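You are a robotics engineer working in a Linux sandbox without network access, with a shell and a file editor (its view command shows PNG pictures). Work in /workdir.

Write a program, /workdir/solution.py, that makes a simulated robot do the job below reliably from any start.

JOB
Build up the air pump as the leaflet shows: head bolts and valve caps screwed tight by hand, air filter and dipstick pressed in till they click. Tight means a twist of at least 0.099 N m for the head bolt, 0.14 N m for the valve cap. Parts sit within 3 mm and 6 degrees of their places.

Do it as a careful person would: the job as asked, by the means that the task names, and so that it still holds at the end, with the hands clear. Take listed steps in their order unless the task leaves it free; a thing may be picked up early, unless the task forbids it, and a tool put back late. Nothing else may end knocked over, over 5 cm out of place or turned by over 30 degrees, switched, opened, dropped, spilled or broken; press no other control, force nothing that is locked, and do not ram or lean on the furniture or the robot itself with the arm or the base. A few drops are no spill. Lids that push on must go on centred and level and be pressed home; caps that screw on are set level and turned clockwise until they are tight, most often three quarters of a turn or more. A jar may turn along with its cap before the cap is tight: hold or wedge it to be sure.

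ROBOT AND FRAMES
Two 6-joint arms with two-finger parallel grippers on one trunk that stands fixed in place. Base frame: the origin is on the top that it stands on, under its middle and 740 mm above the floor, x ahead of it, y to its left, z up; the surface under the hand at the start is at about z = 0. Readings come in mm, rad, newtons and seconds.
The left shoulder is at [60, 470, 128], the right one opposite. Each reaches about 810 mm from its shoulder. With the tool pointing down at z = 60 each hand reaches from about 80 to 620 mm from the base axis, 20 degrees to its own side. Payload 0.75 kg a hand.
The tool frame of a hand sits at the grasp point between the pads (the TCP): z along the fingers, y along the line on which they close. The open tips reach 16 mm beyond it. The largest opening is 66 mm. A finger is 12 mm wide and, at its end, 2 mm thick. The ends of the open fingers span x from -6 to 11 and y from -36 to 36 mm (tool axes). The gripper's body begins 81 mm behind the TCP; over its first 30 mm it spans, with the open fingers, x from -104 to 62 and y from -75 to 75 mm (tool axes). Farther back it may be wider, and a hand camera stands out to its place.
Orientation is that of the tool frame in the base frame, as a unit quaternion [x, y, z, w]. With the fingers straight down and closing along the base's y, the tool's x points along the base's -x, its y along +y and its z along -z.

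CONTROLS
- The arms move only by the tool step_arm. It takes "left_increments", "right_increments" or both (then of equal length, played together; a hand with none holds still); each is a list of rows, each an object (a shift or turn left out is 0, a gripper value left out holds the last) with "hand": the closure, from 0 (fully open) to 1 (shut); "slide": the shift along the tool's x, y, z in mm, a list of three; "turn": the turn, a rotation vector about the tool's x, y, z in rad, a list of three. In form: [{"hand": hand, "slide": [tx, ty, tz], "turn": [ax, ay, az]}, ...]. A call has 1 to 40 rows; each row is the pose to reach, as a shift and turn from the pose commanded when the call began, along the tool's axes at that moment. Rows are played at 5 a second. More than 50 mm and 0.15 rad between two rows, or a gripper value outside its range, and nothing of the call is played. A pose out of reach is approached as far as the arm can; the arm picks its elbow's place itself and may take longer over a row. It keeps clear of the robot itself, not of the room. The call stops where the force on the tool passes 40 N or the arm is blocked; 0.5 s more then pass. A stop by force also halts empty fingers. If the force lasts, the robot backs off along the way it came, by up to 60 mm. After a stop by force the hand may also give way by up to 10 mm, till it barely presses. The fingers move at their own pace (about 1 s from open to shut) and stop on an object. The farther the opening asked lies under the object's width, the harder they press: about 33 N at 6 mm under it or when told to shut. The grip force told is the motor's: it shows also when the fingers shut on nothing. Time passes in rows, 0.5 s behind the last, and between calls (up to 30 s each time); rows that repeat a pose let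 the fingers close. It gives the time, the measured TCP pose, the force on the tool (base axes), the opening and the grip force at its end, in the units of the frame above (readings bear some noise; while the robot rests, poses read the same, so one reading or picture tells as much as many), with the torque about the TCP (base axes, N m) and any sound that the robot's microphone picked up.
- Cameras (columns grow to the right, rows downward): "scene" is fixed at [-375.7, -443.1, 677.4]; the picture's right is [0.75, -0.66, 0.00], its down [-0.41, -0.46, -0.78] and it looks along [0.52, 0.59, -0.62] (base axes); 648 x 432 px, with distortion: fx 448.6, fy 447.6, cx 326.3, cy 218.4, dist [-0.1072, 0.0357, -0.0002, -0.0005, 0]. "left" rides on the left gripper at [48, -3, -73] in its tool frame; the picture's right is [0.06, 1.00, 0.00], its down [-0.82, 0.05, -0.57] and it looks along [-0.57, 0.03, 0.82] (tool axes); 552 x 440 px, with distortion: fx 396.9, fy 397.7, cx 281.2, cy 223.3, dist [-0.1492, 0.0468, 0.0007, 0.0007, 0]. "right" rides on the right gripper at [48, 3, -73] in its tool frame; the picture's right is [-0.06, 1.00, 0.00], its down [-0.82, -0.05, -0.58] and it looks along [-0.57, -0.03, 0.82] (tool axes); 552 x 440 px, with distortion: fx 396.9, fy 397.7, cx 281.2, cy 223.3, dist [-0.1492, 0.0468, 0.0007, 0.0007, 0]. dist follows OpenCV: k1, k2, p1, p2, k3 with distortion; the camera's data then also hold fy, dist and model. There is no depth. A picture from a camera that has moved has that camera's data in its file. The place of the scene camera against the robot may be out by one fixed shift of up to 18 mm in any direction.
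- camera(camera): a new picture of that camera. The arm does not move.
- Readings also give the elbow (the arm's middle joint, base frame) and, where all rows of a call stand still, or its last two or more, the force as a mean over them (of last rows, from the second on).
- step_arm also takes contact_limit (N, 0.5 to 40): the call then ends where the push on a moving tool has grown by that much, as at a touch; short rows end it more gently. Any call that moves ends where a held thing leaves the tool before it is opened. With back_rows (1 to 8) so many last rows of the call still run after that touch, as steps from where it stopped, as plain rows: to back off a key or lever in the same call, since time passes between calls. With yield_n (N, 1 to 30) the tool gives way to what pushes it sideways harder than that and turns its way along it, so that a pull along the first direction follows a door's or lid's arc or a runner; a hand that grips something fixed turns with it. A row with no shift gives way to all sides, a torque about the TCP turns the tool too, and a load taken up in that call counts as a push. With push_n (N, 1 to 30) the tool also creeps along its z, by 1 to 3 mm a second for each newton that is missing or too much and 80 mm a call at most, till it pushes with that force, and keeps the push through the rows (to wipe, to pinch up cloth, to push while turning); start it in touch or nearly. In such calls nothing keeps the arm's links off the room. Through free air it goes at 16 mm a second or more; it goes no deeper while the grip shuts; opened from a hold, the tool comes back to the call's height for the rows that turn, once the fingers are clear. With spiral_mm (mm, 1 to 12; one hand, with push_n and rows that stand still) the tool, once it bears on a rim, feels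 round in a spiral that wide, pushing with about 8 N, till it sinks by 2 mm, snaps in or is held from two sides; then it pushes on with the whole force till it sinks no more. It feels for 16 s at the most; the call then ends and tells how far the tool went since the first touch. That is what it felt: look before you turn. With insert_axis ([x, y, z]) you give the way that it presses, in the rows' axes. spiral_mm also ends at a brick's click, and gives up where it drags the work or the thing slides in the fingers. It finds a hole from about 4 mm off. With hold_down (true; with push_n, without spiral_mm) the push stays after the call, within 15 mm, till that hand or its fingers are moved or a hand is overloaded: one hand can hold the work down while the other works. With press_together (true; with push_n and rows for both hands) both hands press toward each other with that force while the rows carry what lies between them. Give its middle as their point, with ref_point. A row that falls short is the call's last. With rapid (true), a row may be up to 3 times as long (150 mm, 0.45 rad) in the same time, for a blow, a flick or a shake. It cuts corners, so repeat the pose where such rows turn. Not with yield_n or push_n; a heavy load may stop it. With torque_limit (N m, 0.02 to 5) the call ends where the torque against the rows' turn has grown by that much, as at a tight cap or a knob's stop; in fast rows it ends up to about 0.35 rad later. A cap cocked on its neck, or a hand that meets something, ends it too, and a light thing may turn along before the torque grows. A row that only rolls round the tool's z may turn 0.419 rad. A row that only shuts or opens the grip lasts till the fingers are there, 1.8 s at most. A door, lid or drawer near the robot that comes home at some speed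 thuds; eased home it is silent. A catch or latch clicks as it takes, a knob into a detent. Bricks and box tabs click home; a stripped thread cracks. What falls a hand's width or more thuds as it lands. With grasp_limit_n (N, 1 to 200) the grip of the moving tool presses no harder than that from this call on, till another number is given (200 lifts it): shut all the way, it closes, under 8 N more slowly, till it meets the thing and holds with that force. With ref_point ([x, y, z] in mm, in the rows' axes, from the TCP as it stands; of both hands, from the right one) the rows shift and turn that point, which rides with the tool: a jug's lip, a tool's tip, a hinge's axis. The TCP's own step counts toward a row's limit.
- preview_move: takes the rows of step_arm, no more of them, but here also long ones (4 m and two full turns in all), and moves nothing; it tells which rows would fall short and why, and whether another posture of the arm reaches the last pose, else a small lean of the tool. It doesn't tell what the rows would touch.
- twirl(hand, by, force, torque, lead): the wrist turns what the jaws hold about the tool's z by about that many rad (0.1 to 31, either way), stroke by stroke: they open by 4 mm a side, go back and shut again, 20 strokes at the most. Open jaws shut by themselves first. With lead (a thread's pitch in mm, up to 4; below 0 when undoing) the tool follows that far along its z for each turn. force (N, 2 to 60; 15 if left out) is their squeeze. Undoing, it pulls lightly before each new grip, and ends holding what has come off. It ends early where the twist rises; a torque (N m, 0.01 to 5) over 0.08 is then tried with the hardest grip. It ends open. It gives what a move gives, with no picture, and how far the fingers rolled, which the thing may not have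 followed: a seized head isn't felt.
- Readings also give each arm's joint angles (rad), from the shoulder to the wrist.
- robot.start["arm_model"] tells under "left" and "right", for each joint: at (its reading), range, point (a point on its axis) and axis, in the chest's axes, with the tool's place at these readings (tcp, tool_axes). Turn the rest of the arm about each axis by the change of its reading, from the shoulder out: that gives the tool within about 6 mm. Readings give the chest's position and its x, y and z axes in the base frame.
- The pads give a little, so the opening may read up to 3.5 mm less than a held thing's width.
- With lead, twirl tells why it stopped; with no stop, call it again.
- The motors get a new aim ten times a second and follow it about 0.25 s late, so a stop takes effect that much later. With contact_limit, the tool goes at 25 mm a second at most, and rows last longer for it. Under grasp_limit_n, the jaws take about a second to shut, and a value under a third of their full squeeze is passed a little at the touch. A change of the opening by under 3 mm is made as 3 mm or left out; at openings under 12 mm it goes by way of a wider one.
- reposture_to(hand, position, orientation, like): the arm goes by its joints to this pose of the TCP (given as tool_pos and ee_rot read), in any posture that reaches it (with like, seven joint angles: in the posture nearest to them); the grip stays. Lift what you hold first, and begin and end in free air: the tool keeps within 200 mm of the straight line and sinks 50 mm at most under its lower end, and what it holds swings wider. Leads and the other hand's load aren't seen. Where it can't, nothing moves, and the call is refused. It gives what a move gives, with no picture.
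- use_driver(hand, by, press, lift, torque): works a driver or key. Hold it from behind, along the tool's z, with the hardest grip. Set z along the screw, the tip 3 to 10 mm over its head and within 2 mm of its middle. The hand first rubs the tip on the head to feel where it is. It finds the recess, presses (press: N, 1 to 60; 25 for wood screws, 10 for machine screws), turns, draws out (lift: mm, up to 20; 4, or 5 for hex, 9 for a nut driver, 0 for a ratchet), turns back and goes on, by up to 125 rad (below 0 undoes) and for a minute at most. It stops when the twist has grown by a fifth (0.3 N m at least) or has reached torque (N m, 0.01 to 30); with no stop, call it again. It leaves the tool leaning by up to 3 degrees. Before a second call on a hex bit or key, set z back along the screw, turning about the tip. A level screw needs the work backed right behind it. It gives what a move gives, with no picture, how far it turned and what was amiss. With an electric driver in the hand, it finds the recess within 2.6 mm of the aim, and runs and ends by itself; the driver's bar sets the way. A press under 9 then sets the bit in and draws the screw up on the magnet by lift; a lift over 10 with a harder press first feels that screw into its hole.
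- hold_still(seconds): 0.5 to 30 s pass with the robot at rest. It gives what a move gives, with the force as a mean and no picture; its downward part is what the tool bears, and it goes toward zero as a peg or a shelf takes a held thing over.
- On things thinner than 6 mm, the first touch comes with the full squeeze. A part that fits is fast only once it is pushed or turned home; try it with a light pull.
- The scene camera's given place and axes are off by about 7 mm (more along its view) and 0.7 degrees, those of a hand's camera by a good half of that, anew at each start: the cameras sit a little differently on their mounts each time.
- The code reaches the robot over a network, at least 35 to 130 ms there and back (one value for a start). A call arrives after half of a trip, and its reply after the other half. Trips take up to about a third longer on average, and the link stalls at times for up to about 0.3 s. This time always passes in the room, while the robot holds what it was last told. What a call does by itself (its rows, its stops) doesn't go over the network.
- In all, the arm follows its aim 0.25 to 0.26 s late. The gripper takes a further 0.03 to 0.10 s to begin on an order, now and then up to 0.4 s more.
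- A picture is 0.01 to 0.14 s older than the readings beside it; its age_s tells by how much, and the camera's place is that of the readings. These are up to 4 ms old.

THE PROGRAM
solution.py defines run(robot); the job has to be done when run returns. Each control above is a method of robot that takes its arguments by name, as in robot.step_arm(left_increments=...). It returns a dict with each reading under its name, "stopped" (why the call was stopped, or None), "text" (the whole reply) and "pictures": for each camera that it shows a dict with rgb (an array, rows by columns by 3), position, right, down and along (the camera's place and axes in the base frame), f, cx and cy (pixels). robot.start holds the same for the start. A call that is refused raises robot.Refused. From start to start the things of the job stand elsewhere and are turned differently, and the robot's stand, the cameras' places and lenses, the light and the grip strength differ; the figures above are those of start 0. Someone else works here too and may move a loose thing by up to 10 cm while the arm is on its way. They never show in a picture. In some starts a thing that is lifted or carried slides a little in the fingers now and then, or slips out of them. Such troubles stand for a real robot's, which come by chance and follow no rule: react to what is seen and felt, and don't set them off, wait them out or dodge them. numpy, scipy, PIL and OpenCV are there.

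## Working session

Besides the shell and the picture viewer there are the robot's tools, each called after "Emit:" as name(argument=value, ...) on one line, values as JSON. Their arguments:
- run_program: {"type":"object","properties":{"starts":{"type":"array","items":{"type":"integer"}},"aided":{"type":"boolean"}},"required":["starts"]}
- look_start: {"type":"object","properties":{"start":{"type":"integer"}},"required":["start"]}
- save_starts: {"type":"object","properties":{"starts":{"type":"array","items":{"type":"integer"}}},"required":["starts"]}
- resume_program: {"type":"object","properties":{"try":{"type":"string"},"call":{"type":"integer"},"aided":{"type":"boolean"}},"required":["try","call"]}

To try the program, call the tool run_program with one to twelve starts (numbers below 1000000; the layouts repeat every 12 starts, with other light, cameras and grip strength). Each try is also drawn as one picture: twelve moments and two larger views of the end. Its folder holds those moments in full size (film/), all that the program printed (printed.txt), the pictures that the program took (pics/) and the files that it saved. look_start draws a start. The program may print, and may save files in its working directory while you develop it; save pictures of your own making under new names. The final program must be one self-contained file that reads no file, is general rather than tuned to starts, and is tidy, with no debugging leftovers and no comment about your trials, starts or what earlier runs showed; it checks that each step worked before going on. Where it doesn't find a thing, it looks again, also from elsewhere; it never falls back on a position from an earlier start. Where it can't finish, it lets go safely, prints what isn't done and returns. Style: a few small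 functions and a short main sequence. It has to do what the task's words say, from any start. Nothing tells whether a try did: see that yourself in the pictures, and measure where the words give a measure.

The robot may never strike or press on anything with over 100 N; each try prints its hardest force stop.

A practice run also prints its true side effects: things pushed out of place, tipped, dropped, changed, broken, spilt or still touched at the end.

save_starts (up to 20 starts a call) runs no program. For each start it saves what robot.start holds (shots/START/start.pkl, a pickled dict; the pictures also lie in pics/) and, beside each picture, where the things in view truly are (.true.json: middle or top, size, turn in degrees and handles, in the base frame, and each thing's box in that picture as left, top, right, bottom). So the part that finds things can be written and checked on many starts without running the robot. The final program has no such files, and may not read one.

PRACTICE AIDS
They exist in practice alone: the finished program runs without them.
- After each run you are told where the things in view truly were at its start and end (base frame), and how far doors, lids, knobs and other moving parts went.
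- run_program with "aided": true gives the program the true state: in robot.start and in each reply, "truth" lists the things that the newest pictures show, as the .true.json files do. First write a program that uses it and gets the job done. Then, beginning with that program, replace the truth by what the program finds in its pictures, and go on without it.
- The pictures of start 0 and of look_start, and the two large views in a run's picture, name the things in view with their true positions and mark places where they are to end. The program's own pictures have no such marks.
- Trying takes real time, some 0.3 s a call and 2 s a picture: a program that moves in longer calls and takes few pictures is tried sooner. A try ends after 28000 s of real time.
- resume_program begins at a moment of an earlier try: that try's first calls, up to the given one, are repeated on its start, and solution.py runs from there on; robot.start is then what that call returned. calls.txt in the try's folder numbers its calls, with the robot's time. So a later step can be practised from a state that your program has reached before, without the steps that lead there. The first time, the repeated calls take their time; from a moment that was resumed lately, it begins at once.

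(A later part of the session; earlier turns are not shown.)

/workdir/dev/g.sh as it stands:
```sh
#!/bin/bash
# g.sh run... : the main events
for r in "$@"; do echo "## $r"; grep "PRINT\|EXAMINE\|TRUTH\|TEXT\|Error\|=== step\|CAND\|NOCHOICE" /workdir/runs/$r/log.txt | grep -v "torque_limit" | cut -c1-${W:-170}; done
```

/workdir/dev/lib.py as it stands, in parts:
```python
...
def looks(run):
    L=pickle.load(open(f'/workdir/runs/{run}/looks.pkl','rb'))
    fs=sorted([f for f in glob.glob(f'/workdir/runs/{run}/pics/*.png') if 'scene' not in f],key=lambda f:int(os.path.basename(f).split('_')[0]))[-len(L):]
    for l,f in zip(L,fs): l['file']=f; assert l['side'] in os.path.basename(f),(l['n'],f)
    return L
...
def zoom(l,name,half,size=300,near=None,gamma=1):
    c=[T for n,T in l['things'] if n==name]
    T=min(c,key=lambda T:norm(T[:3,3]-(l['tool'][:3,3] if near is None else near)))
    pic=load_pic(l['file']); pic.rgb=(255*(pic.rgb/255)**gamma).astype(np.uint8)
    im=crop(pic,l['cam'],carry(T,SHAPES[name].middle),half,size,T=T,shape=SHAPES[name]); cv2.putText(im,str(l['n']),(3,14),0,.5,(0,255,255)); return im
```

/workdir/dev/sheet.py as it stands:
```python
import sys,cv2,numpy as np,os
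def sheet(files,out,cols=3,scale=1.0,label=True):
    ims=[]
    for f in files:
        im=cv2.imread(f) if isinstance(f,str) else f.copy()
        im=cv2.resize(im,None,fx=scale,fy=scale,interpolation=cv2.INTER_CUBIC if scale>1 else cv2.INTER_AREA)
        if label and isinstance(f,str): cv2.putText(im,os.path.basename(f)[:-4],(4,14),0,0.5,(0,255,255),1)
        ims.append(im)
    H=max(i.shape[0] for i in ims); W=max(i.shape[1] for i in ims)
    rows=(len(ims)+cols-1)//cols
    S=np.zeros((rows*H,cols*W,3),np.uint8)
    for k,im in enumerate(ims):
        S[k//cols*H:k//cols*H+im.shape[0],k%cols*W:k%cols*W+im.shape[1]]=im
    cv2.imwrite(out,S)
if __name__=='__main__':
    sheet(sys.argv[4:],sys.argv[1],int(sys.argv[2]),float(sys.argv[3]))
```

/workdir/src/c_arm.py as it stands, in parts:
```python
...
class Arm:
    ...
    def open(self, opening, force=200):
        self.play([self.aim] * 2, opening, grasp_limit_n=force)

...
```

Emit:
run_program(starts=[12,13,14,15,16,17,18,19,20,21,22,23], aided=true)

```text
start 12: the program ran to its end; ended at 3242 s after 2637 calls; force stops 0; side effects: none; picture: runs/040_start12/film.png
truly, at the start (base frame, mm): piston middle [0.0, 104.0, 17.0], turned -96.0 degrees; piston pin middle [25.0, -100.0, 21.0], turned 1.0 degrees; cylinder barrel middle [24.0, 270.0, 28.0], turned -77.0 degrees; cylinder head middle [148.0, 226.0, 14.0], turned -98.0 degrees; brass valve middle [27.0, -173.0, 7.0], turned -67.0 degrees; valve spring middle [75.0, -56.0, 8.0], turned -68.0 degrees; brass valve middle [103.0, -141.0, 7.0], turned -115.0 degrees; valve spring middle [48.0, -248.0, 8.0], turned -115.0 degrees; head bolt middle [210.0, -131.0, 57.0], turned -90.0 degrees; head bolt middle [210.0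, -167.0, 57.0], turned -90.0 degrees; head bolt middle [210.0, -203.0, 57.0], turned -90.0 degrees; head bolt middle [210.0, -239.0, 57.0], turned -90.0 degrees; valve cap middle [244.0, -33.0, 11.0], turned -55.0 degrees; valve cap middle [120.0, -198.0, 11.0], turned -68.0 degrees; air filter middle [220.0, 336.0, 50.0], turned -90.0 degrees; dipstick middle [220.0, 274.0, 26.0], turned -90.0 degrees
truly, at the end (base frame, mm): cylinder barrel middle [155.0, 51.0, 86.0], turned -90.0 degrees; cylinder head middle [155.0, 50.0, 122.0], turned -90.0 degrees; head bolt middle [133.0, 73.0, 98.0], turned 87.0 degrees; head bolt middle [133.0, 29.0, 98.0], turned -29.0 degrees; head bolt middle [177.0, 28.0, 98.0], turned -89.0 degrees; valve cap middle [155.0, 98.0, 140.0], turned -54.0 degrees; valve cap middle [155.0, 2.0, 140.0], turned 83.0 degrees; air filter middle [155.0, 50.0, 148.0], turned -135.0 degrees; dipstick middle [108.0, 51.0, 34.0], turned -40.0 degrees; silicone spray can middle [543.0, 495.0, 100.0], turned -84.0 degrees; leaflet middle [430.0, 133.0, 133.0], turned -85.0 degrees; wood block middle [542.0, -428.0, 20.0], turned -87.0 degrees; grease tin middle [545.0, -300.0, 30.0], turned -85.0 degrees; crankcase middle [147.0, 51.0, 46.0], turned -90.0 degrees; carton middle [543.0, 613.0, 20.0], turned -87.0 degrees
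[162] fit_piston: the piston was dropped on purpose
[504] start_pin: the piston pin was dropped on purpose
[1989] set_cap: the valve cap was dropped on purpose
[2637] The pump is built up.

start 13: the program ran to its end; ended at 4011 s after 2999 calls; force stops 0; side effects: none; picture: runs/040_start13/film.png
truly, at the start (base frame, mm): piston middle [42.0, 112.0, 17.0], turned -60.0 degrees; piston pin middle [25.0, -100.0, 21.0], turned 1.0 degrees; cylinder barrel middle [12.0, 293.0, 28.0], turned -80.0 degrees; cylinder head middle [134.0, 206.0, 14.0], turned -96.0 degrees; brass valve middle [138.0, -248.0, 7.0], turned -97.0 degrees; valve spring middle [145.0, -107.0, 8.0], turned -125.0 degrees; brass valve middle [-7.0, -262.0, 7.0], turned -84.0 degrees; valve spring middle [-9.0, -183.0, 8.0], turned -92.0 degrees; head bolt middle [210.0, -131.0, 57.0], turned -90.0 degrees; head bolt middle [210.0, -167.0, 57.0], turned -90.0 degrees; head bolt middle [210.0, -203.0, 57.0], turned -90.0 degrees; head bolt middle [210.0, -239.0, 57.0], turned -90.0 degrees; valve cap middle [98.0, -99.0, 11.0], turned -107.0 degrees; valve cap middle [245.0, -46.0, 11.0], turned -88.0 degrees; air filter middle [220.0, 336.0, 50.0], turned -90.0 degrees; dipstick middle [220.0, 274.0, 26.0], turned -90.0 degrees
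truly, at the end (base frame, mm): cylinder barrel middle [155.0, 51.0, 86.0], turned -90.0 degrees; cylinder head middle [155.0, 51.0, 122.0], turned -91.0 degrees; head bolt middle [177.0, 29.0, 98.0], turned -74.0 degrees; head bolt middle [177.0, 73.0, 98.0], turned 30.0 degrees; head bolt middle [133.0, 74.0, 98.0], turned 87.0 degrees; head bolt middle [133.0, 30.0, 98.0], turned -27.0 degrees; valve cap middle [154.0, 3.0, 140.0], turned 150.0 degrees; valve cap middle [155.0, 99.0, 140.0], turned -65.0 degrees; air filter middle [155.0, 51.0, 148.0], turned -136.0 degrees; dipstick middle [159.0, 181.0, 9.0], turned -150.0 degrees; silicone spray can middle [543.0, 495.0, 100.0], turned -84.0 degrees; wood block middle [542.0, -428.0, 20.0], turned -87.0 degrees; grease tin middle [545.0, -300.0, 30.0], turned -85.0 degrees; crankcase middle [147.0, 52.0, 46.0], turned -91.0 degrees
[158] fit_piston: the piston was dropped on purpose
[262] fit_piston: the piston's bore does not show
[298] fit_piston: the piston's bore does not show
[1624] set_cap: the valve cap was dropped on purpose
[2243] fit_dipstick: the dipstick was dropped on purpose
[2382] fit_dipstick: the dipstick lay awkwardly
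[2536] fit_dipstick: the dipstick lay awkwardly
[2610] fit_dipstick: the dipstick lay awkwardly
[2689] fit_dipstick: the dipstick lay awkwardly
[2765] fit_dipstick: the dipstick lay awkwardly
[2843] fit_dipstick: the dipstick lay awkwardly
[2994] fit_dipstick: the dipstick lay awkwardly
[2999] Not done: fit_dipstick

start 14: the program ran to its end; ended at 4277 s after 3211 calls; force stops 1, the hardest at 40 N; side effects: none; picture: runs/040_start14/film.png
truly, at the start (base frame, mm): piston middle [-1.0, 138.0, 17.0], turned -125.0 degrees; piston pin middle [25.0, -100.0, 21.0], turned 1.0 degrees; cylinder barrel middle [15.0, 258.0, 28.0], turned -60.0 degrees; cylinder head middle [123.0, 240.0, 14.0], turned -83.0 degrees; brass valve middle [-12.0, -78.0, 7.0], turned -104.0 degrees; valve spring middle [16.0, -180.0, 8.0], turned -72.0 degrees; brass valve middle [94.0, -87.0, 7.0], turned -104.0 degrees; valve spring middle [-29.0, -154.0, 8.0], turned -87.0 degrees; head bolt middle [210.0, -131.0, 57.0], turned -90.0 degrees; head bolt middle [210.0, -167.0, 57.0], turned -90.0 degrees; head bolt middle [210.0, -203.0, 57.0], turned -90.0 degrees; head bolt middle [210.0, -239.0, 57.0], turned -90.0 degrees; valve cap middle [164.0, -50.0, 11.0], turned -107.0 degrees; valve cap middle [141.0, -201.0, 11.0], turned -111.0 degrees; air filter middle [220.0, 336.0, 50.0], turned -90.0 degrees; dipstick middle [220.0, 274.0, 26.0], turned -90.0 degrees
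truly, at the end (base frame, mm): 
[158] fit_piston: the piston was dropped on purpose
[684] set_bolt: the head bolt was dropped on purpose
[1077] set_bolt: the head bolt does not sit right
[1903] set_cap: the valve cap was dropped on purpose
[2169] set_cap: the right hand finds no clear way
[2266] set_cap: the right hand finds no clear way
[2309] set_cap: the valve cap is not where it was
[2913] set_cap: not found: valve cap
[3195] set_cap: the right hand was stopped on its way
[3198] set_cap: the right hand finds no clear way
[3201] set_cap: the right hand finds no clear way
[3204] set_cap: the right hand finds no clear way
[3207] set_cap: the right hand finds no clear way
[3211] Not done: set_cap, screw_cap, screw_cap, fit_filter, fit_dipstick

start 15: the program did not end by itself; ended at 563 s after 504 calls; force stops 0; side effects: none; picture: runs/040_start15/film.png
truly, at the start (base frame, mm): piston middle [12.0, 99.0, 17.0], turned -102.0 degrees; piston pin middle [25.0, -100.0, 21.0], turned 1.0 degrees; cylinder barrel middle [12.0, 280.0, 28.0], turned -105.0 degrees; cylinder head middle [133.0, 206.0, 14.0], turned -83.0 degrees; brass valve middle [-15.0, -128.0, 7.0], turned -74.0 degrees; valve spring middle [25.0, -186.0, 8.0], turned -105.0 degrees; brass valve middle [126.0, -284.0, 7.0], turned -114.0 degrees; valve spring middle [92.0, -97.0, 8.0], turned -107.0 degrees; head bolt middle [210.0, -131.0, 57.0], turned -90.0 degrees; head bolt middle [210.0, -167.0, 57.0], turned -90.0 degrees; head bolt middle [210.0, -203.0, 57.0], turned -90.0 degrees; head bolt middle [210.0, -239.0, 57.0], turned -90.0 degrees; valve cap middle [246.0, -27.0, 11.0], turned -97.0 degrees; valve cap middle [156.0, -151.0, 11.0], turned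 -87.0 degrees; air filter middle [220.0, 336.0, 50.0], turned -90.0 degrees; dipstick middle [220.0, 274.0, 26.0], turned -90.0 degrees
truly, at the end (base frame, mm): piston middle [155.0, 50.0, 82.0], turned -90.0 degrees; piston pin middle [155.0, 51.0, 82.0], turned 0.0 degrees; cylinder barrel middle [32.0, 188.0, 28.0], turned -72.0 degrees; cylinder head middle [133.0, 206.0, 14.0], turned -83.0 degrees; brass valve middle [-15.0, -128.0, 7.0], turned -74.0 degrees; valve spring middle [25.0, -186.0, 8.0], turned -105.0 degrees; brass valve middle [126.0, -284.0, 7.0], turned -114.0 degrees; valve spring middle [92.0, -97.0, 8.0], turned -107.0 degrees; head bolt middle [210.0, -131.0, 57.0], turned -90.0 degrees; head bolt middle [210.0, -167.0, 57.0], turned -90.0 degrees; valve cap middle [246.0, -27.0, 11.0], turned -97.0 degrees; valve cap middle [156.0, -151.0, 11.0], turned -87.0 degrees; air filter middle [220.0, 336.0, 50.0], turned -90.0 degrees; dipstick middle [220.0, 274.0, 26.0], turned -90.0 degrees; crankcase middle [147.0, 50.0, 46.0], turned -90.0 degrees; leaflet middle [439.0, 27.0, 133.0], turned -77.0 degrees
[157] fit_piston: the piston was dropped on purpose
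[492] fit_barrel: the barrel was dropped on purpose

start 16: the program did not end by itself; ended at 423 s after 349 calls; force stops 0; side effects: none; picture: runs/040_start16/film.png
truly, at the start (base frame, mm): piston middle [13.0, 221.0, 17.0], turned -71.0 degrees; piston pin middle [25.0, -100.0, 21.0], turned 1.0 degrees; cylinder barrel middle [25.0, 309.0, 28.0], turned -107.0 degrees; cylinder head middle [109.0, 264.0, 14.0], turned -91.0 degrees; brass valve middle [-17.0, -173.0, 7.0], turned -64.0 degrees; valve spring middle [-36.0, -74.0, 8.0], turned -71.0 degrees; brass valve middle [127.0, -260.0, 7.0], turned -71.0 degrees; valve spring middle [31.0, -226.0, 8.0], turned -65.0 degrees; head bolt middle [210.0, -131.0, 57.0], turned -90.0 degrees; head bolt middle [210.0, -167.0, 57.0], turned -90.0 degrees; head bolt middle [210.0, -203.0, 57.0], turned -90.0 degrees; head bolt middle [210.0, -239.0, 57.0], turned -90.0 degrees; valve cap middle [203.0, -52.0, 11.0], turned -75.0 degrees; valve cap middle [147.0, -129.0, 11.0], turned -100.0 degrees; air filter middle [220.0, 336.0, 50.0], turned -90.0 degrees; dipstick middle [220.0, 274.0, 26.0], turned -90.0 degrees
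truly, at the end (base frame, mm): piston middle [155.0, 50.0, 82.0], turned -90.0 degrees; piston pin middle [155.0, 50.0, 82.0], turned 0.0 degrees; cylinder barrel middle [48.0, 291.0, 29.0], turned 61.0 degrees; cylinder head middle [112.0, 264.0, 14.0], turned -93.0 degrees; brass valve middle [-17.0, -173.0, 7.0], turned -64.0 degrees; valve spring middle [-36.0, -74.0, 8.0], turned -71.0 degrees; brass valve middle [127.0, -260.0, 7.0], turned -71.0 degrees; valve spring middle [31.0, -226.0, 8.0], turned -65.0 degrees; head bolt middle [210.0, -131.0, 57.0], turned -90.0 degrees; head bolt middle [210.0, -167.0, 57.0], turned -90.0 degrees; valve cap middle [203.0, -52.0, 11.0], turned -75.0 degrees; valve cap middle [147.0, -129.0, 11.0], turned -100.0 degrees; air filter middle [220.0, 336.0, 50.0], turned -90.0 degrees; dipstick middle [220.0, 274.0, 26.0], turned -90.0 degrees; crankcase middle [147.0, 51.0, 46.0], turned -90.0 degrees; leaflet middle [456.0, -10.0, 133.0], turned -89.0 degrees
[336] fit_barrel: the barrel was dropped on purpose

start 17: the program ran to its end; ended at 3267 s after 2538 calls; force stops 0; side effects: none; picture: runs/040_start17/film.png
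truly, at the start (base frame, mm): piston middle [35.0, 173.0, 17.0], turned -91.0 degrees; piston pin middle [25.0, -100.0, 21.0], turned 1.0 degrees; cylinder barrel middle [12.0, 263.0, 28.0], turned -75.0 degrees; cylinder head middle [118.0, 221.0, 14.0], turned -95.0 degrees; brass valve middle [-49.0, -113.0, 7.0], turned -124.0 degrees; valve spring middle [27.0, -192.0, 8.0], turned -75.0 degrees; brass valve middle [104.0, -244.0, 7.0], turned -72.0 degrees; valve spring middle [137.0, -281.0, 8.0], turned -103.0 degrees; head bolt middle [210.0, -131.0, 57.0], turned -90.0 degrees; head bolt middle [210.0, -167.0, 57.0], turned -90.0 degrees; head bolt middle [210.0, -203.0, 57.0], turned -90.0 degrees; head bolt middle [210.0, -239.0, 57.0], turned -90.0 degrees; valve cap middle [255.0, -46.0, 11.0], turned -115.0 degrees; valve cap middle [152.0, -86.0, 11.0], turned -98.0 degrees; air filter middle [220.0, 336.0, 50.0], turned -90.0 degrees; dipstick middle [220.0, 274.0, 26.0], turned -90.0 degrees
truly, at the end (base frame, mm): cylinder barrel middle [157.0, 50.0, 86.0], turned -90.0 degrees; cylinder head middle [157.0, 50.0, 122.0], turned -91.0 degrees; head bolt middle [179.0, 72.0, 98.0], turned 131.0 degrees; head bolt middle [179.0, 28.0, 98.0], turned -73.0 degrees; head bolt middle [135.0, 72.0, 98.0], turned -152.0 degrees; head bolt middle [135.0, 28.0, 98.0], turned -51.0 degrees; valve cap middle [158.0, 98.0, 140.0], turned -93.0 degrees; valve cap middle [156.0, 2.0, 140.0], turned -172.0 degrees; air filter middle [157.0, 50.0, 148.0], turned 43.0 degrees; dipstick middle [110.0, 50.0, 34.0], turned -42.0 degrees; silicone spray can middle [543.0, 495.0, 100.0], turned -84.0 degrees; wood block middle [542.0, -428.0, 20.0], turned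 -87.0 degrees; grease tin middle [545.0, -300.0, 30.0], turned -85.0 degrees; leaflet middle [446.0, 98.0, 133.0], turned -85.0 degrees; crankcase middle [149.0, 51.0, 46.0], turned -90.0 degrees; carton middle [543.0, 613.0, 20.0], turned -87.0 degrees
[338] fit_barrel: the barrel was dropped on purpose
[1704] set_cap: the valve cap was dropped on purpose
[2203] fit_filter: the air filter was dropped on purpose
[2538] The pump is built up.

start 18: the program did not end by itself; ended at 673 s after 552 calls; force stops 0; side effects: none; picture: runs/040_start18/film.png
truly, at the start (base frame, mm): piston middle [25.0, 89.0, 17.0], turned -109.0 degrees; piston pin middle [25.0, -100.0, 21.0], turned 1.0 degrees; cylinder barrel middle [-28.0, 274.0, 28.0], turned -83.0 degrees; cylinder head middle [146.0, 224.0, 14.0], turned -96.0 degrees; brass valve middle [55.0, -139.0, 7.0], turned -101.0 degrees; valve spring middle [69.0, -100.0, 8.0], turned -118.0 degrees; brass valve middle [131.0, -248.0, 7.0], turned -123.0 degrees; valve spring middle [-39.0, -188.0, 8.0], turned -107.0 degrees; head bolt middle [210.0, -131.0, 57.0], turned -90.0 degrees; head bolt middle [210.0, -167.0, 57.0], turned -90.0 degrees; head bolt middle [210.0, -203.0, 57.0], turned -90.0 degrees; head bolt middle [210.0, -239.0, 57.0], turned -90.0 degrees; valve cap middle [112.0, -103.0, 11.0], turned -95.0 degrees; valve cap middle [107.0, -192.0, 11.0], turned -102.0 degrees; air filter middle [220.0, 336.0, 50.0], turned -90.0 degrees; dipstick middle [220.0, 274.0, 26.0], turned -90.0 degrees
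truly, at the end (base frame, mm): piston middle [155.0, 50.0, 82.0], turned -90.0 degrees; cylinder barrel middle [19.0, 127.0, 29.0], turned 63.0 degrees; cylinder head middle [146.0, 224.0, 14.0], turned -96.0 degrees; brass valve middle [55.0, -139.0, 7.0], turned -101.0 degrees; valve spring middle [72.0, -104.0, 8.0], turned -120.0 degrees; brass valve middle [131.0, -248.0, 7.0], turned -123.0 degrees; valve spring middle [-39.0, -188.0, 8.0], turned -107.0 degrees; head bolt middle [210.0, -131.0, 57.0], turned -90.0 degrees; head bolt middle [210.0, -167.0, 57.0], turned -90.0 degrees; valve cap middle [112.0, -103.0, 11.0], turned -95.0 degrees; valve cap middle [107.0, -192.0, 11.0], turned -102.0 degrees; air filter middle [220.0, 336.0, 50.0], turned -90.0 degrees; dipstick middle [220.0, 274.0, 26.0], turned -90.0 degrees; silicone spray can middle [543.0, 495.0, 100.0], turned -84.0 degrees; crankcase middle [147.0, 50.0, 46.0], turned -90.0 degrees; leaflet middle [387.0, 4.0, 133.0], turned -98.0 degrees
[233] start_pin: the piston pin has slipped out
[383] start_pin: the piston pin lay awkwardly
[527] fit_barrel: the barrel was dropped on purpose

start 19: the program ran to its end; ended at 1121 s after 973 calls; force stops 7, the hardest at 52 N; side effects: ac bolt0 is still touched; picture: runs/040_start19/film.png
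truly, at the start (base frame, mm): piston middle [35.0, 137.0, 17.0], turned -90.0 degrees; piston pin middle [25.0, -100.0, 21.0], turned 1.0 degrees; cylinder barrel middle [18.0, 247.0, 28.0], turned -91.0 degrees; cylinder head middle [148.0, 238.0, 14.0], turned -94.0 degrees; brass valve middle [8.0, -162.0, 7.0], turned -101.0 degrees; valve spring middle [32.0, -210.0, 8.0], turned -92.0 degrees; brass valve middle [108.0, -304.0, 7.0], turned -124.0 degrees; valve spring middle [-12.0, -234.0, 8.0], turned -93.0 degrees; head bolt middle [210.0, -131.0, 57.0], turned -90.0 degrees; head bolt middle [210.0, -167.0, 57.0], turned -90.0 degrees; head bolt middle [210.0, -203.0, 57.0], turned -90.0 degrees; head bolt middle [210.0, -239.0, 57.0], turned -90.0 degrees; valve cap middle [154.0, -67.0, 11.0], turned -52.0 degrees; valve cap middle [139.0, -161.0, 11.0], turned -78.0 degrees; air filter middle [220.0, 336.0, 50.0], turned -90.0 degrees; dipstick middle [220.0, 274.0, 26.0], turned -90.0 degrees
truly, at the end (base frame, mm): cylinder barrel middle [156.0, -62.0, 86.0], turned -135.0 degrees; cylinder head middle [156.0, -63.0, 122.0], turned -135.0 degrees; brass valve middle [8.0, -162.0, 7.0], turned -101.0 degrees; valve spring middle [32.0, -210.0, 8.0], turned -92.0 degrees; brass valve middle [108.0, -304.0, 7.0], turned -124.0 degrees; valve spring middle [-12.0, -234.0, 8.0], turned -93.0 degrees; head bolt middle [155.0, -94.0, 106.0], turned 161.0 degrees; head bolt middle [156.0, -32.0, 105.0], turned 44.0 degrees; head bolt middle [187.0, -63.0, 106.0], turned 48.0 degrees; head bolt middle [124.0, -62.0, 106.0], turned -71.0 degrees; valve cap middle [107.0, -124.0, 11.0], turned -82.0 degrees; valve cap middle [139.0, -161.0, 11.0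], turned -78.0 degrees; air filter middle [220.0, 336.0, 50.0], turned -90.0 degrees; dipstick middle [220.0, 274.0, 26.0], turned -90.0 degrees; crankcase middle [150.0, -57.0, 46.0], turned -135.0 degrees; leaflet middle [382.0, 19.0, 133.0], turned -79.0 degrees
[487] set_bolt: the head bolt was dropped on purpose
[903] set_bolt: the head bolt has slipped
[914] set_bolt: the right hand was stopped on its way
[923] set_bolt: the right hand was stopped on its way
[933] set_bolt: the right hand was stopped on its way
[943] set_bolt: the right hand was stopped on its way
[953] set_bolt: the right hand was stopped on its way
[962] set_bolt: the right hand was stopped on its way
[972] set_bolt: the right hand was stopped on its way
[973] Not done: set_bolt, screw_bolt, screw_bolt, screw_bolt, screw_bolt, fit_valve, fit_valve, fit_spring, fit_spring, set_cap, set_cap, screw_cap, screw_cap, fit_filter, fit_dipstick

start 20: the program ran to its end; ended at 2832 s after 2331 calls; force stops 0; side effects: none; picture: runs/040_start20/film.png
truly, at the start (base frame, mm): piston middle [43.0, 136.0, 17.0], turned -105.0 degrees; piston pin middle [25.0, -100.0, 21.0], turned 1.0 degrees; cylinder barrel middle [42.0, 276.0, 28.0], turned -84.0 degrees; cylinder head middle [137.0, 233.0, 14.0], turned -94.0 degrees; brass valve middle [-37.0, -109.0, 7.0], turned -93.0 degrees; valve spring middle [88.0, -169.0, 8.0], turned -88.0 degrees; brass valve middle [8.0, -152.0, 7.0], turned -118.0 degrees; valve spring middle [45.0, -237.0, 8.0], turned -61.0 degrees; head bolt middle [210.0, -131.0, 57.0], turned -90.0 degrees; head bolt middle [210.0, -167.0, 57.0], turned -90.0 degrees; head bolt middle [210.0, -203.0, 57.0], turned -90.0 degrees; head bolt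 middle [210.0, -239.0, 57.0], turned -90.0 degrees; valve cap middle [123.0, -127.0, 11.0], turned -74.0 degrees; valve cap middle [116.0, -221.0, 11.0], turned -91.0 degrees; air filter middle [220.0, 336.0, 50.0], turned -90.0 degrees; dipstick middle [220.0, 274.0, 26.0], turned -90.0 degrees
truly, at the end (base frame, mm): cylinder barrel middle [153.0, 51.0, 86.0], turned -92.0 degrees; cylinder head middle [153.0, 50.0, 122.0], turned -92.0 degrees; head bolt middle [130.0, 30.0, 98.0], turned -30.0 degrees; head bolt middle [174.0, 28.0, 98.0], turned -117.0 degrees; head bolt middle [132.0, 74.0, 98.0], turned -170.0 degrees; valve cap middle [155.0, 98.0, 140.0], turned -69.0 degrees; valve cap middle [151.0, 2.0, 140.0], turned -86.0 degrees; air filter middle [153.0, 50.0, 148.0], turned 2.0 degrees; dipstick middle [106.0, 53.0, 34.0], turned -41.0 degrees; silicone spray can middle [543.0, 495.0, 100.0], turned -84.0 degrees; leaflet middle [395.0, 103.0, 133.0], turned -96.0 degrees; wood block middle [542.0, -428.0, 20.0], turned -87.0 degrees; grease tin middle [545.0, -300.0, 30.0], turned -85.0 degrees; crankcase middle [145.0, 52.0, 46.0], turned -92.0 degrees; carton middle [543.0, 613.0, 20.0], turned -87.0 degrees
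[240] start_pin: the piston pin was dropped on purpose
[844] set_bolt: the head bolt was dropped on purpose
[994] set_bolt: the head bolt does not sit right
[2032] fit_filter: the air filter was dropped on purpose
[2331] The pump is built up.

start 21: the program ran to its end; ended at 1514 s after 1301 calls; force stops 0; side effects: none; picture: runs/040_start21/film.png
truly, at the start (base frame, mm): piston middle [17.0, 156.0, 17.0], turned -62.0 degrees; piston pin middle [25.0, -100.0, 21.0], turned 1.0 degrees; cylinder barrel middle [33.0, 245.0, 28.0], turned -95.0 degrees; cylinder head middle [123.0, 259.0, 14.0], turned -85.0 degrees; brass valve middle [103.0, -210.0, 7.0], turned -86.0 degrees; valve spring middle [83.0, -144.0, 8.0], turned -106.0 degrees; brass valve middle [123.0, -302.0, 7.0], turned -87.0 degrees; valve spring middle [17.0, -227.0, 8.0], turned -83.0 degrees; head bolt middle [210.0, -131.0, 57.0], turned -90.0 degrees; head bolt middle [210.0, -167.0, 57.0], turned -90.0 degrees; head bolt middle [210.0, -203.0, 57.0], turned -90.0 degrees; head bolt middle [210.0, -239.0, 57.0], turned -90.0 degrees; valve cap middle [168.0, -50.0, 11.0], turned -102.0 degrees; valve cap middle [75.0, -84.0, 11.0], turned -106.0 degrees; air filter middle [220.0, 336.0, 50.0], turned -90.0 degrees; dipstick middle [220.0, 274.0, 26.0], turned -90.0 degrees
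truly, at the end (base frame, mm): cylinder barrel middle [155.0, 50.0, 86.0], turned -90.0 degrees; cylinder head middle [155.0, 51.0, 122.0], turned -90.0 degrees; brass valve middle [103.0, -210.0, 7.0], turned -86.0 degrees; valve spring middle [83.0, -144.0, 8.0], turned -106.0 degrees; brass valve middle [123.0, -302.0, 7.0], turned -87.0 degrees; valve spring middle [17.0, -227.0, 8.0], turned -83.0 degrees; head bolt middle [239.0, -87.0, 5.0], turned -102.0 degrees; head bolt middle [133.0, 28.0, 106.0], turned -30.0 degrees; head bolt middle [133.0, 72.0, 106.0], turned 98.0 degrees; head bolt middle [177.0, 72.0, 106.0], turned 90.0 degrees; valve cap middle [168.0, -50.0, 11.0], turned -102.0 degrees; valve cap middle [75.0, -84.0, 11.0], turned -106.0 degrees; air filter middle [220.0, 336.0, 50.0], turned -90.0 degrees; dipstick middle [220.0, 274.0, 26.0], turned -90.0 degrees; silicone spray can middle [543.0, 495.0, 100.0], turned -84.0 degrees; wood block middle [542.0, -428.0, 20.0], turned -87.0 degrees
[487] set_bolt: the head bolt was dropped on purpose
[845] set_bolt: the right hand finds no clear way
[908] set_bolt: the right hand finds no clear way
[972] set_bolt: the right hand finds no clear way
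[1029] set_bolt: the right hand finds no clear way
[1092] set_bolt: the right hand finds no clear way
[1153] set_bolt: the right hand finds no clear way
[1218] set_bolt: the right hand finds no clear way
[1276] set_bolt: the right hand finds no clear way
[1301] Not done: set_bolt, screw_bolt, screw_bolt, screw_bolt, screw_bolt, fit_valve, fit_valve, fit_spring, fit_spring, set_cap, set_cap, screw_cap, screw_cap, fit_filter, fit_dipstick

start 22: the program ran to its end; ended at 1692 s after 1217 calls; force stops 0; side effects: none; picture: runs/040_start22/film.png
truly, at the start (base frame, mm): piston middle [17.0, 200.0, 17.0], turned -59.0 degrees; piston pin middle [25.0, -100.0, 21.0], turned 1.0 degrees; cylinder barrel middle [12.0, 298.0, 28.0], turned -59.0 degrees; cylinder head middle [123.0, 209.0, 14.0], turned -96.0 degrees; brass valve middle [62.0, -54.0, 7.0], turned -82.0 degrees; valve spring middle [-20.0, -118.0, 8.0], turned -128.0 degrees; brass valve middle [134.0, -251.0, 7.0], turned -102.0 degrees; valve spring middle [34.0, -253.0, 8.0], turned -94.0 degrees; head bolt middle [210.0, -131.0, 57.0], turned -90.0 degrees; head bolt middle [210.0, -167.0, 57.0], turned -90.0 degrees; head bolt middle [210.0, -203.0, 57.0], turned -90.0 degrees; head bolt middle [210.0, -239.0, 57.0], turned -90.0 degrees; valve cap middle [91.0, -112.0, 11.0], turned -90.0 degrees; valve cap middle [144.0, -117.0, 11.0], turned -68.0 degrees; air filter middle [220.0, 336.0, 50.0], turned -90.0 degrees; dipstick middle [220.0, 274.0, 26.0], turned -90.0 degrees
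truly, at the end (base frame, mm): piston middle [156.0, 50.0, 82.0], turned 90.0 degrees; piston pin middle [20.0, 179.0, 5.0], turned 89.0 degrees; cylinder barrel middle [12.0, 298.0, 28.0], turned -59.0 degrees; cylinder head middle [123.0, 209.0, 14.0], turned -96.0 degrees; brass valve middle [62.0, -54.0, 7.0], turned -82.0 degrees; valve spring middle [-20.0, -118.0, 8.0], turned -128.0 degrees; brass valve middle [134.0, -251.0, 7.0], turned -102.0 degrees; valve spring middle [34.0, -253.0, 8.0], turned -94.0 degrees; head bolt middle [210.0, -131.0, 57.0], turned -90.0 degrees; head bolt middle [210.0, -167.0, 57.0], turned -90.0 degrees; head bolt middle [210.0, -203.0, 57.0], turned -90.0 degrees; head bolt middle [210.0, -239.0, 57.0], turned -90.0 degrees; valve cap middle [91.0, -112.0, 11.0], turned -90.0 degrees; valve cap middle [144.0, -117.0, 11.0], turned -68.0 degrees; air filter middle [220.0, 336.0, 50.0], turned -90.0 degrees; dipstick middle [220.0, 274.0, 26.0], turned -90.0 degrees
[158] fit_piston: the piston was dropped on purpose
[246] fit_piston: the piston is not where it was
[511] start_pin: the piston pin was dropped on purpose
[670] start_pin: the piston pin lay awkwardly
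[766] start_pin: the piston pin lay awkwardly
[855] start_pin: the piston pin lay awkwardly
[942] start_pin: the piston pin lay awkwardly
[1033] start_pin: the piston pin lay awkwardly
[1120] start_pin: the piston pin lay awkwardly
[1212] start_pin: the piston pin lay awkwardly
[1217] Not done: start_pin, push_pin, fit_barrel, fit_head, set_bolt, set_bolt, set_bolt, set_bolt, screw_bolt, screw_bolt, screw_bolt, screw_bolt, fit_valve, fit_valve, fit_spring, fit_spring, set_cap, set_cap, screw_cap, screw_cap, fit_filter, fit_dipstick

start 23: the program ran to its end; ended at 4116 s after 3078 calls; force stops 0; side effects: none; picture: runs/040_start23/film.png
truly, at the start (base frame, mm): piston middle [24.0, 106.0, 17.0], turned -114.0 degrees; piston pin middle [25.0, -200.0, 21.0], turned 1.0 degrees; cylinder head middle [132.0, 112.0, 14.0], turned -98.0 degrees; brass valve middle [-6.0, -265.0, 7.0], turned -57.0 degrees; valve spring middle [-51.0, -257.0, 8.0], turned -102.0 degrees; brass valve middle [56.0, -235.0, 7.0], turned -114.0 degrees; valve spring middle [12.0, -342.0, 8.0], turned -73.0 degrees; head bolt middle [210.0, -231.0, 57.0], turned -90.0 degrees; head bolt middle [210.0, -267.0, 57.0], turned -90.0 degrees; head bolt middle [210.0, -303.0, 57.0], turned -90.0 degrees; head bolt middle [210.0, -339.0, 57.0], turned -90.0 degrees; valve cap middle [119.0, -204.0, 11.0], turned -81.0 degrees; valve cap middle [145.0, -288.0, 11.0], turned -89.0 degrees; air filter middle [220.0, 236.0, 50.0], turned -90.0 degrees; dipstick middle [220.0, 174.0, 26.0], turned -90.0 degrees; leaflet middle [396.0, -30.0, 133.0], turned -102.0 degrees
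truly, at the end (base frame, mm): cylinder barrel middle [154.0, -53.0, 86.0], turned -91.0 degrees; cylinder head middle [154.0, -53.0, 122.0], turned -91.0 degrees; head bolt middle [176.0, -75.0, 98.0], turned -117.0 degrees; head bolt middle [133.0, -31.0, 98.0], turned -94.0 degrees; head bolt middle [132.0, -75.0, 98.0], turned -50.0 degrees; head bolt middle [177.0, -31.0, 98.0], turned -48.0 degrees; valve cap middle [155.0, -5.0, 140.0], turned -85.0 degrees; valve cap middle [153.0, -101.0, 140.0], turned -59.0 degrees; air filter middle [154.0, -53.0, 148.0], turned -124.0 degrees; dipstick middle [120.0, 164.0, 9.0], turned 60.0 degrees; silicone spray can middle [543.0, 395.0, 100.0], turned -84.0 degrees; grease tin middle [545.0, -400.0, 30.0], turned -85.0 degrees; wood block middle [542.0, -528.0, 20.0], turned -87.0 degrees; crankcase middle [146.0, -52.0, 46.0], turned -91.0 degrees; leaflet middle [396.0, -30.0, 133.0], turned -102.0 degrees
[242] start_pin: the piston pin was dropped on purpose
[458] fit_barrel: the barrel was dropped on purpose
[566] fit_barrel: the barrel has slipped out
[2094] fit_dipstick: the dipstick was dropped on purpose
[2260] fit_dipstick: the dipstick lay awkwardly
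[2355] fit_dipstick: the dipstick lay awkwardly
[2489] fit_dipstick: the dipstick is not where it was
[2646] fit_dipstick: the dipstick lay awkwardly
[2808] fit_dipstick: the crankcase was not found
[2911] fit_dipstick: the dipstick lay awkwardly
[3073] fit_dipstick: the crankcase was not found
[3078] Not done: fit_dipstick
```

```bash
cd /workdir; for s in 15 16 18; do tail -n 3 runs/040_start$s/printed.txt | cut -c1-200; tail -n 2 runs/040_start$s/calls.txt | cut -c1-200; done; W=140 dev/g.sh 040_start22 | awk -F'[][]' '$2>=160 && $2<=860'; W=140 dev/g.sh 040_start18 | awk -F'[][]' '$2>=200 && $2<=500'
```

```text
[157] fit_piston: the piston was dropped on purpose
[492] fit_barrel: the barrel was dropped on purpose
503 563.1 s step_arm
504 563.1 s camera
[336] fit_barrel: the barrel was dropped on purpose
348 422.4 s step_arm
349 422.5 s camera
[233] start_pin: the piston pin has slipped out
[383] start_pin: the piston pin lay awkwardly
[527] fit_barrel: the barrel was dropped on purpose
551 673.3 s step_arm
552 673.4 s camera
[216] CAND piston 0.59@38,159,18 0.38@99,140,18 0.29@62,44,18
[231] EXAMINE piston True [ 53.58 153.26  18.00] tilt 90 toward -20
[231] TRUTH piston [([54.0, 153.0, 18.0], -20.0, 89, [0.0, 36.0])]
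[246] PRINT fit_piston: the piston is not where it was
[305] CAND piston 0.49@-42,219,18 0.37@9,191,18
[324] EXAMINE piston True [-27.65 211.65  18.00] tilt 90 toward -26
[324] TRUTH piston [([-27.0, 212.0, 18.0], 63.0, 90, [-7.0, 43.0])]
[391] EXAMINE piston True [ 22.93 180.18  16.56] tilt 0 toward -68
[391] TRUTH piston [([23.0, 180.0, 17.0], 89.0, 0, [0.0, 34.0])]
[469] TRUTH piston [([156.0, 50.0, 82.0], 90.0, 0, [65.0, 99.0])]
[469] === step 1 start_pin () clock 603 real 818 cpu 142
[510] PRINT dev drop piston pin [ 33.92 -69.61  68.68]
[511] PRINT start_pin: the piston pin was dropped on purpose
[567] CAND piston pin 0.64@52,-95,5 0.48@54,-102,21 0.47@59,-93,21 0.46@245,280,21 0.43@30,-77,5 0.41@40,-98,21 0.36@37,-363,5 0.29@61,-77,2
[584] EXAMINE piston pin True [ 52.12 -94.01   4.90] tilt 90 toward 111
[584] TRUTH piston pin [([50.0, -94.0, 5.0], -160.0, 90, [-2.0, 12.0])]
[598] NOCHOICE right 20
[601] NOCHOICE left 20
[601] NOCHOICE right 1008
[601] NOCHOICE left 1008
[607] NOCHOICE right 3744
[670] EXAMINE piston pin True [ 20.80 175.74   4.90] tilt 90 toward 29
[670] TRUTH piston pin [([21.0, 175.0, 5.0], -61.0, 90, [-2.0, 12.0])]
[670] PRINT start_pin: the piston pin lay awkwardly
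[697] NOCHOICE left 20
[700] NOCHOICE right 20
[766] EXAMINE piston pin True [ 21.35 180.12   4.90] tilt 90 toward -1
[766] TRUTH piston pin [([21.0, 180.0, 5.0], 90.0, 90, [-1.0, 11.0])]
[766] PRINT start_pin: the piston pin lay awkwardly
[793] NOCHOICE left 20
[796] NOCHOICE right 20
[855] EXAMINE piston pin True [ 20.08 177.14   4.90] tilt 90 toward -151
[855] TRUTH piston pin [([20.0, 177.0, 5.0], -61.0, 90, [-1.0, 11.0])]
[855] PRINT start_pin: the piston pin lay awkwardly
[233] TEXT step_arm {} stopped in row 6 (right hand): the held thing left the tool; the commanded pose is now the measured one
[233] PRINT start_pin: the piston pin has slipped out
[289] CAND piston pin 0.68@99,-91,5 0.52@252,273,5 0.48@29,-103,5 0.46@252,302,5 0.36@33,-364,5
[307] EXAMINE piston pin True [ 98.87 -90.55   4.90] tilt 90 toward 66
[307] TRUTH piston pin [([96.0, -90.0, 5.0], -23.0, 90, [-2.0, 12.0])]
[320] NOCHOICE right 20
[323] NOCHOICE left 20
[323] NOCHOICE right 1008
[323] NOCHOICE left 1008
[383] EXAMINE piston pin True [  19.12 -257.98    4.90] tilt 90 toward -151
[383] TRUTH piston pin [([17.0, -257.0, 5.0], -60.0, 90, [0.0, 10.0])]
[383] PRINT start_pin: the piston pin lay awkwardly
[466] TRUTH piston pin [([155.0, 39.0, 82.0], -2.0, 90, [76.0, 88.0])]
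[466] === step 2 push_pin () clock 569 real 791 cpu 121
[487] TRUTH piston pin [([155.0, 50.0, 82.0], 0.0, 90, [76.0, 87.0])]
[487] TRUTH piston [([155.0, 50.0, 82.0], -90.0, 0, [65.0, 99.0])]
[487] TRUTH []
[487] === step 3 fit_barrel () clock 592 real 806 cpu 122
```

```bash
cd /workdir; W=140 dev/g.sh 040_start13 | awk -F'[][]' '$2>=2240 && $2<=2770'; W=140 dev/g.sh 040_start23 | awk -F'[][]' '$2>=2090'; awk -F'[][]' '$2>=2455 && $2<=2480' runs/040_start13/log.txt | grep -v "  track" | cut -c1-150 | head -20
```

```text
[2242] PRINT dev drop dipstick [201.57 180.89 107.57]
[2243] TEXT step_arm {'grasp_limit_n': 200} heard: thud
[2243] PRINT fit_dipstick: the dipstick was dropped on purpose
[2302] CAND dipstick 0.48@194,188,43 0.46@218,213,10 0.42@30,-64,10 0.39@221,411,10 0.37@30,-102,43 0.34@31,-135,10 0.28@24,-118,4 0.28@64,-
[2317] EXAMINE dipstick True [185.40 178.19  10.10] tilt 90 toward 49
[2317] TRUTH dipstick [([184.0, 179.0, 10.0], 140.0, 90, [-4.0, 23.0])]
[2322] NOCHOICE left 468
[2324] NOCHOICE right 468
[2382] EXAMINE dipstick True [ 20.76 200.05  10.10] tilt 90 toward -150
[2382] TRUTH dipstick [([19.0, 200.0, 9.0], -60.0, 90, [-4.0, 23.0])]
[2382] PRINT fit_dipstick: the dipstick lay awkwardly
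[2477] NOCHOICE left 468
[2479] NOCHOICE right 468
[2536] EXAMINE dipstick True [ 18.42 202.29  10.10] tilt 90 toward -148
[2536] TRUTH dipstick [([17.0, 202.0, 10.0], -59.0, 90, [-3.0, 23.0])]
[2536] PRINT fit_dipstick: the dipstick lay awkwardly
[2551] NOCHOICE left 468
[2553] NOCHOICE right 468
[2610] EXAMINE dipstick True [ 20.90 199.17  10.10] tilt 90 toward 60
[2610] TRUTH dipstick [([20.0, 200.0, 9.0], 150.0, 90, [-2.0, 21.0])]
[2610] PRINT fit_dipstick: the dipstick lay awkwardly
[2625] NOCHOICE left 468
[2627] NOCHOICE right 468
[2689] EXAMINE dipstick True [ 20.55 198.57  10.10] tilt 90 toward 59
[2689] TRUTH dipstick [([20.0, 199.0, 9.0], 150.0, 90, [-2.0, 21.0])]
[2689] PRINT fit_dipstick: the dipstick lay awkwardly
[2704] NOCHOICE left 468
[2706] NOCHOICE right 468
[2765] EXAMINE dipstick True [ 18.36 198.11  10.10] tilt 90 toward -150
[2765] TRUTH dipstick [([17.0, 198.0, 9.0], -60.0, 90, [-2.0, 21.0])]
[2765] PRINT fit_dipstick: the dipstick lay awkwardly
[2093] PRINT dev drop dipstick [193.72 106.47  76.42]
[2094] PRINT fit_dipstick: the dipstick was dropped on purpose
[2180] CAND dipstick 0.53@147,147,43 0.47@122,172,10 0.47@172,171,10 0.45@30,-234,10 0.45@33,-162,10 0.40@251,279,10 0.40@67,-181,10 0.38@67
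[2195] EXAMINE dipstick True [135.80 155.09  10.10] tilt 90 toward -37
[2195] TRUTH dipstick [([134.0, 154.0, 10.0], -131.0, 90, [-4.0, 23.0])]
[2200] NOCHOICE left 468
[2202] NOCHOICE right 468
[2260] EXAMINE dipstick True [ 99.68 182.34  10.10] tilt 90 toward -30
[2260] TRUTH dipstick [([99.0, 179.0, 9.0], -120.0, 90, [-4.0, 23.0])]
[2260] PRINT fit_dipstick: the dipstick lay awkwardly
[2295] NOCHOICE left 468
[2297] NOCHOICE right 468
[2355] EXAMINE dipstick True [100.46 175.29  10.10] tilt 90 toward -26
[2355] TRUTH dipstick [([99.0, 174.0, 10.0], -121.0, 90, [-4.0, 23.0])]
[2355] PRINT fit_dipstick: the dipstick lay awkwardly
[2426] NOCHOICE left 468
[2428] NOCHOICE right 468
[2489] EXAMINE dipstick False [100.80 180.49  10.10] tilt 90 toward 90
[2489] TRUTH dipstick [([98.0, 179.0, 9.0], 0.0, 90, [-4.0, 23.0])]
[2489] PRINT fit_dipstick: the dipstick is not where it was
[2568] CAND dipstick 0.55@102,195,43 0.44@34,-162,10 0.44@31,-234,10 0.43@250,279,10 0.41@34,-147,10 0.39@102,159,10 0.39@30,-180,43 0.36@21
[2583] EXAMINE dipstick True [100.65 207.60  10.10] tilt 90 toward -90
[2583] TRUTH dipstick [([98.0, 179.0, 9.0], 0.0, 90, [-4.0, 23.0])]
[2588] NOCHOICE left 468
[2590] NOCHOICE right 468
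[2646] EXAMINE dipstick True [100.75 181.86  10.10] tilt 90 toward -30
[2646] TRUTH dipstick [([120.0, 167.0, 9.0], 60.0, 90, [-4.0, 23.0])]
[2646] PRINT fit_dipstick: the dipstick lay awkwardly
[2808] PRINT fit_dipstick: the crankcase was not found
[2847] NOCHOICE left 468
[2849] NOCHOICE right 468
[2911] EXAMINE dipstick True [ 99.19 178.81  10.10] tilt 90 toward -29
[2911] TRUTH dipstick [([120.0, 164.0, 9.0], 60.0, 90, [-4.0, 23.0])]
[2911] PRINT fit_dipstick: the dipstick lay awkwardly
[3073] PRINT fit_dipstick: the crankcase was not found
[3078] PRINT Not done: fit_dipstick
[2458] r 7 tcp [ 111.77 -400.74  223.12] z [-17.40  -9.76] yaw 30 lag [-1.15 -0.45  0.94] F [-2.00 -1.00 -3.00] M 0.00 w 66.1 0.1
[2462] r 8 tcp [ 111.45 -262.98  222.31] z [-16.59 -10.64] yaw 30 lag [-1.93  1.82  1.84] F [-3.00 -4.00 -2.00] M -0.04 w 66.1 0.1
[2465] r 10 tcp [  74.74 -450.04  258.81] z [-0.11  0.66] yaw 30 lag [ 2.69 -0.64  0.90] F [2.00 1.00 2.00] M -0.00 w 66.1 0.1
[2468] l 15 tcp [ 41.25  61.16 221.30] z [-16.60  10.59] yaw -30 lag [-4.86 -0.99  2.97] F [-3.00  5.00 -2.00] M -0.00 w 65.8 0.2
[2472] l 9 tcp [-105.00  118.24  224.20] z [-16.79   9.66] yaw -30 lag [0.95 0.79 0.26] F [ 1.00 -4.00  2.00] M 0.03 w 65.8 0.0
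[2476] l 19 tcp [-138.73  157.85  115.90] z [1.54 9.60] yaw -98 lag [ 2.36  0.55 -1.42] F [-0.00 -4.00  0.00] M 0.02 w 65.8 0.0
[2477] NOCHOICE left 468
[2479] l 19 tcp [ 70.77 348.75 254.08] z [-1.10 -0.86] yaw -30 lag [0.19 0.33 6.01] F [-3.00 -0.00 -3.00] M -0.04 w 65.8 0.1
[2479] NOCHOICE right 468
```

```bash
cd /workdir; python3 - <<'E'
exec(open('/workdir/dev/lib.py').read())
ims=[]
for run,ns in (('040_start13',((2303,2317),(2365,2382))),('040_start23',((2470,2489),(2569,2583)))):
  L=looks(run)
  for lo,hi in ns:
    ims+=[zoom(l,'dipstick',45,320) for l in L if lo<=l['n']<=hi][-3:]
sheet(ims,'/workdir/v/s.png',6)
E
grep hyps runs/040_start23/log.txt | tail -5 | cut -c1-330
```

```text
[2355]   hyps 90/-26:0.41x50 90/-28:0.53x58 90/-30:0.62x61 | 90/-16:0.36x49 90/-19:0.46x54 90/-29:0.57x62 | 90/-44:0.35x45 90/-42:0.43x54 90/-35:0.56x57 | 180/-62:0.47x33 180/-132:0.37x43 180/-108:0.44x39 | 90/-59:0.22x52 90/-61:0.22x54 90/-57:0.15x58 | 90/-2:0.25x51 90/-5:0.29x57 90/-6:0.28x61 | 90/-101:0.33x46 90/-103:0.27x53 
[2489]   hyps 90/90:0.45x51 90/90:0.46x57 90/91:0.41x49 | 90/77:0.27x52 90/81:0.49x55 90/81:0.37x46 | 90/100:0.32x53 90/97:0.38x52 90/96:0.45x57 | 90/32:0.24x50 90/27:0.30x55 90/29:0.26x61 | 90/13:0.32x52 90/11:0.37x57 90/9:0.39x61 | 180/109:0.40x34 180/123:0.33x42 180/89:0.34x43 | 90/117:0.23x54 90/113:0.30x54 90/113:0.23x56 | 
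[2583]   hyps 180/141:0.43x28 180/159:0.34x41 180/-176:0.41x40 | 90/178:0.34x48 90/-179:0.40x62 90/179:0.44x54 | 90/0:0.42x49 90/-0:0.42x58 90/-1:0.40x62 | 90/-10:0.34x47 90/-7:0.35x56 90/-9:0.42x61 | 90/-167:0.28x48 90/-168:0.39x58 90/-169:0.38x57 | 90/-90:0.54x44 90/-91:0.44x55 90/-91:0.40x53 | 90/-102:0.31x44 90/-100:0.37x59 
[2646]   hyps 180/-59:0.39x30 180/-138:0.49x42 180/-83:0.35x38 | 90/-30:0.46x51 90/-29:0.57x57 90/-33:0.46x62 | 90/-18:0.35x53 90/-21:0.49x58 90/-24:0.45x63 | 90/-41:0.27x51 90/-39:0.44x54 90/-36:0.48x61 | 90/-0:0.29x53 90/-2:0.32x57 90/-6:0.25x62 | 90/-59:0.21x50 90/-58:0.28x53 90/-56:0.17x57 | 90/31:0.25x50 90/32:0.33x56 90/36
[2911]   hyps 180/5:0.45x29 180/135:0.50x43 180/-2:0.36x38 | 90/-29:0.45x51 90/-30:0.55x58 90/-33:0.46x63 | 90/-17:0.30x53 90/-20:0.52x54 90/-22:0.38x64 | 90/-44:0.24x49 90/-41:0.42x55 90/-38:0.45x59 | 90/-0:0.30x51 90/-4:0.35x58 90/-7:0.22x62 | 90/-59:0.20x51 90/-57:0.29x53 90/-56:0.24x56 | 0/-152:0.30x56 0/-160:0.23x65 0/22:0.
```

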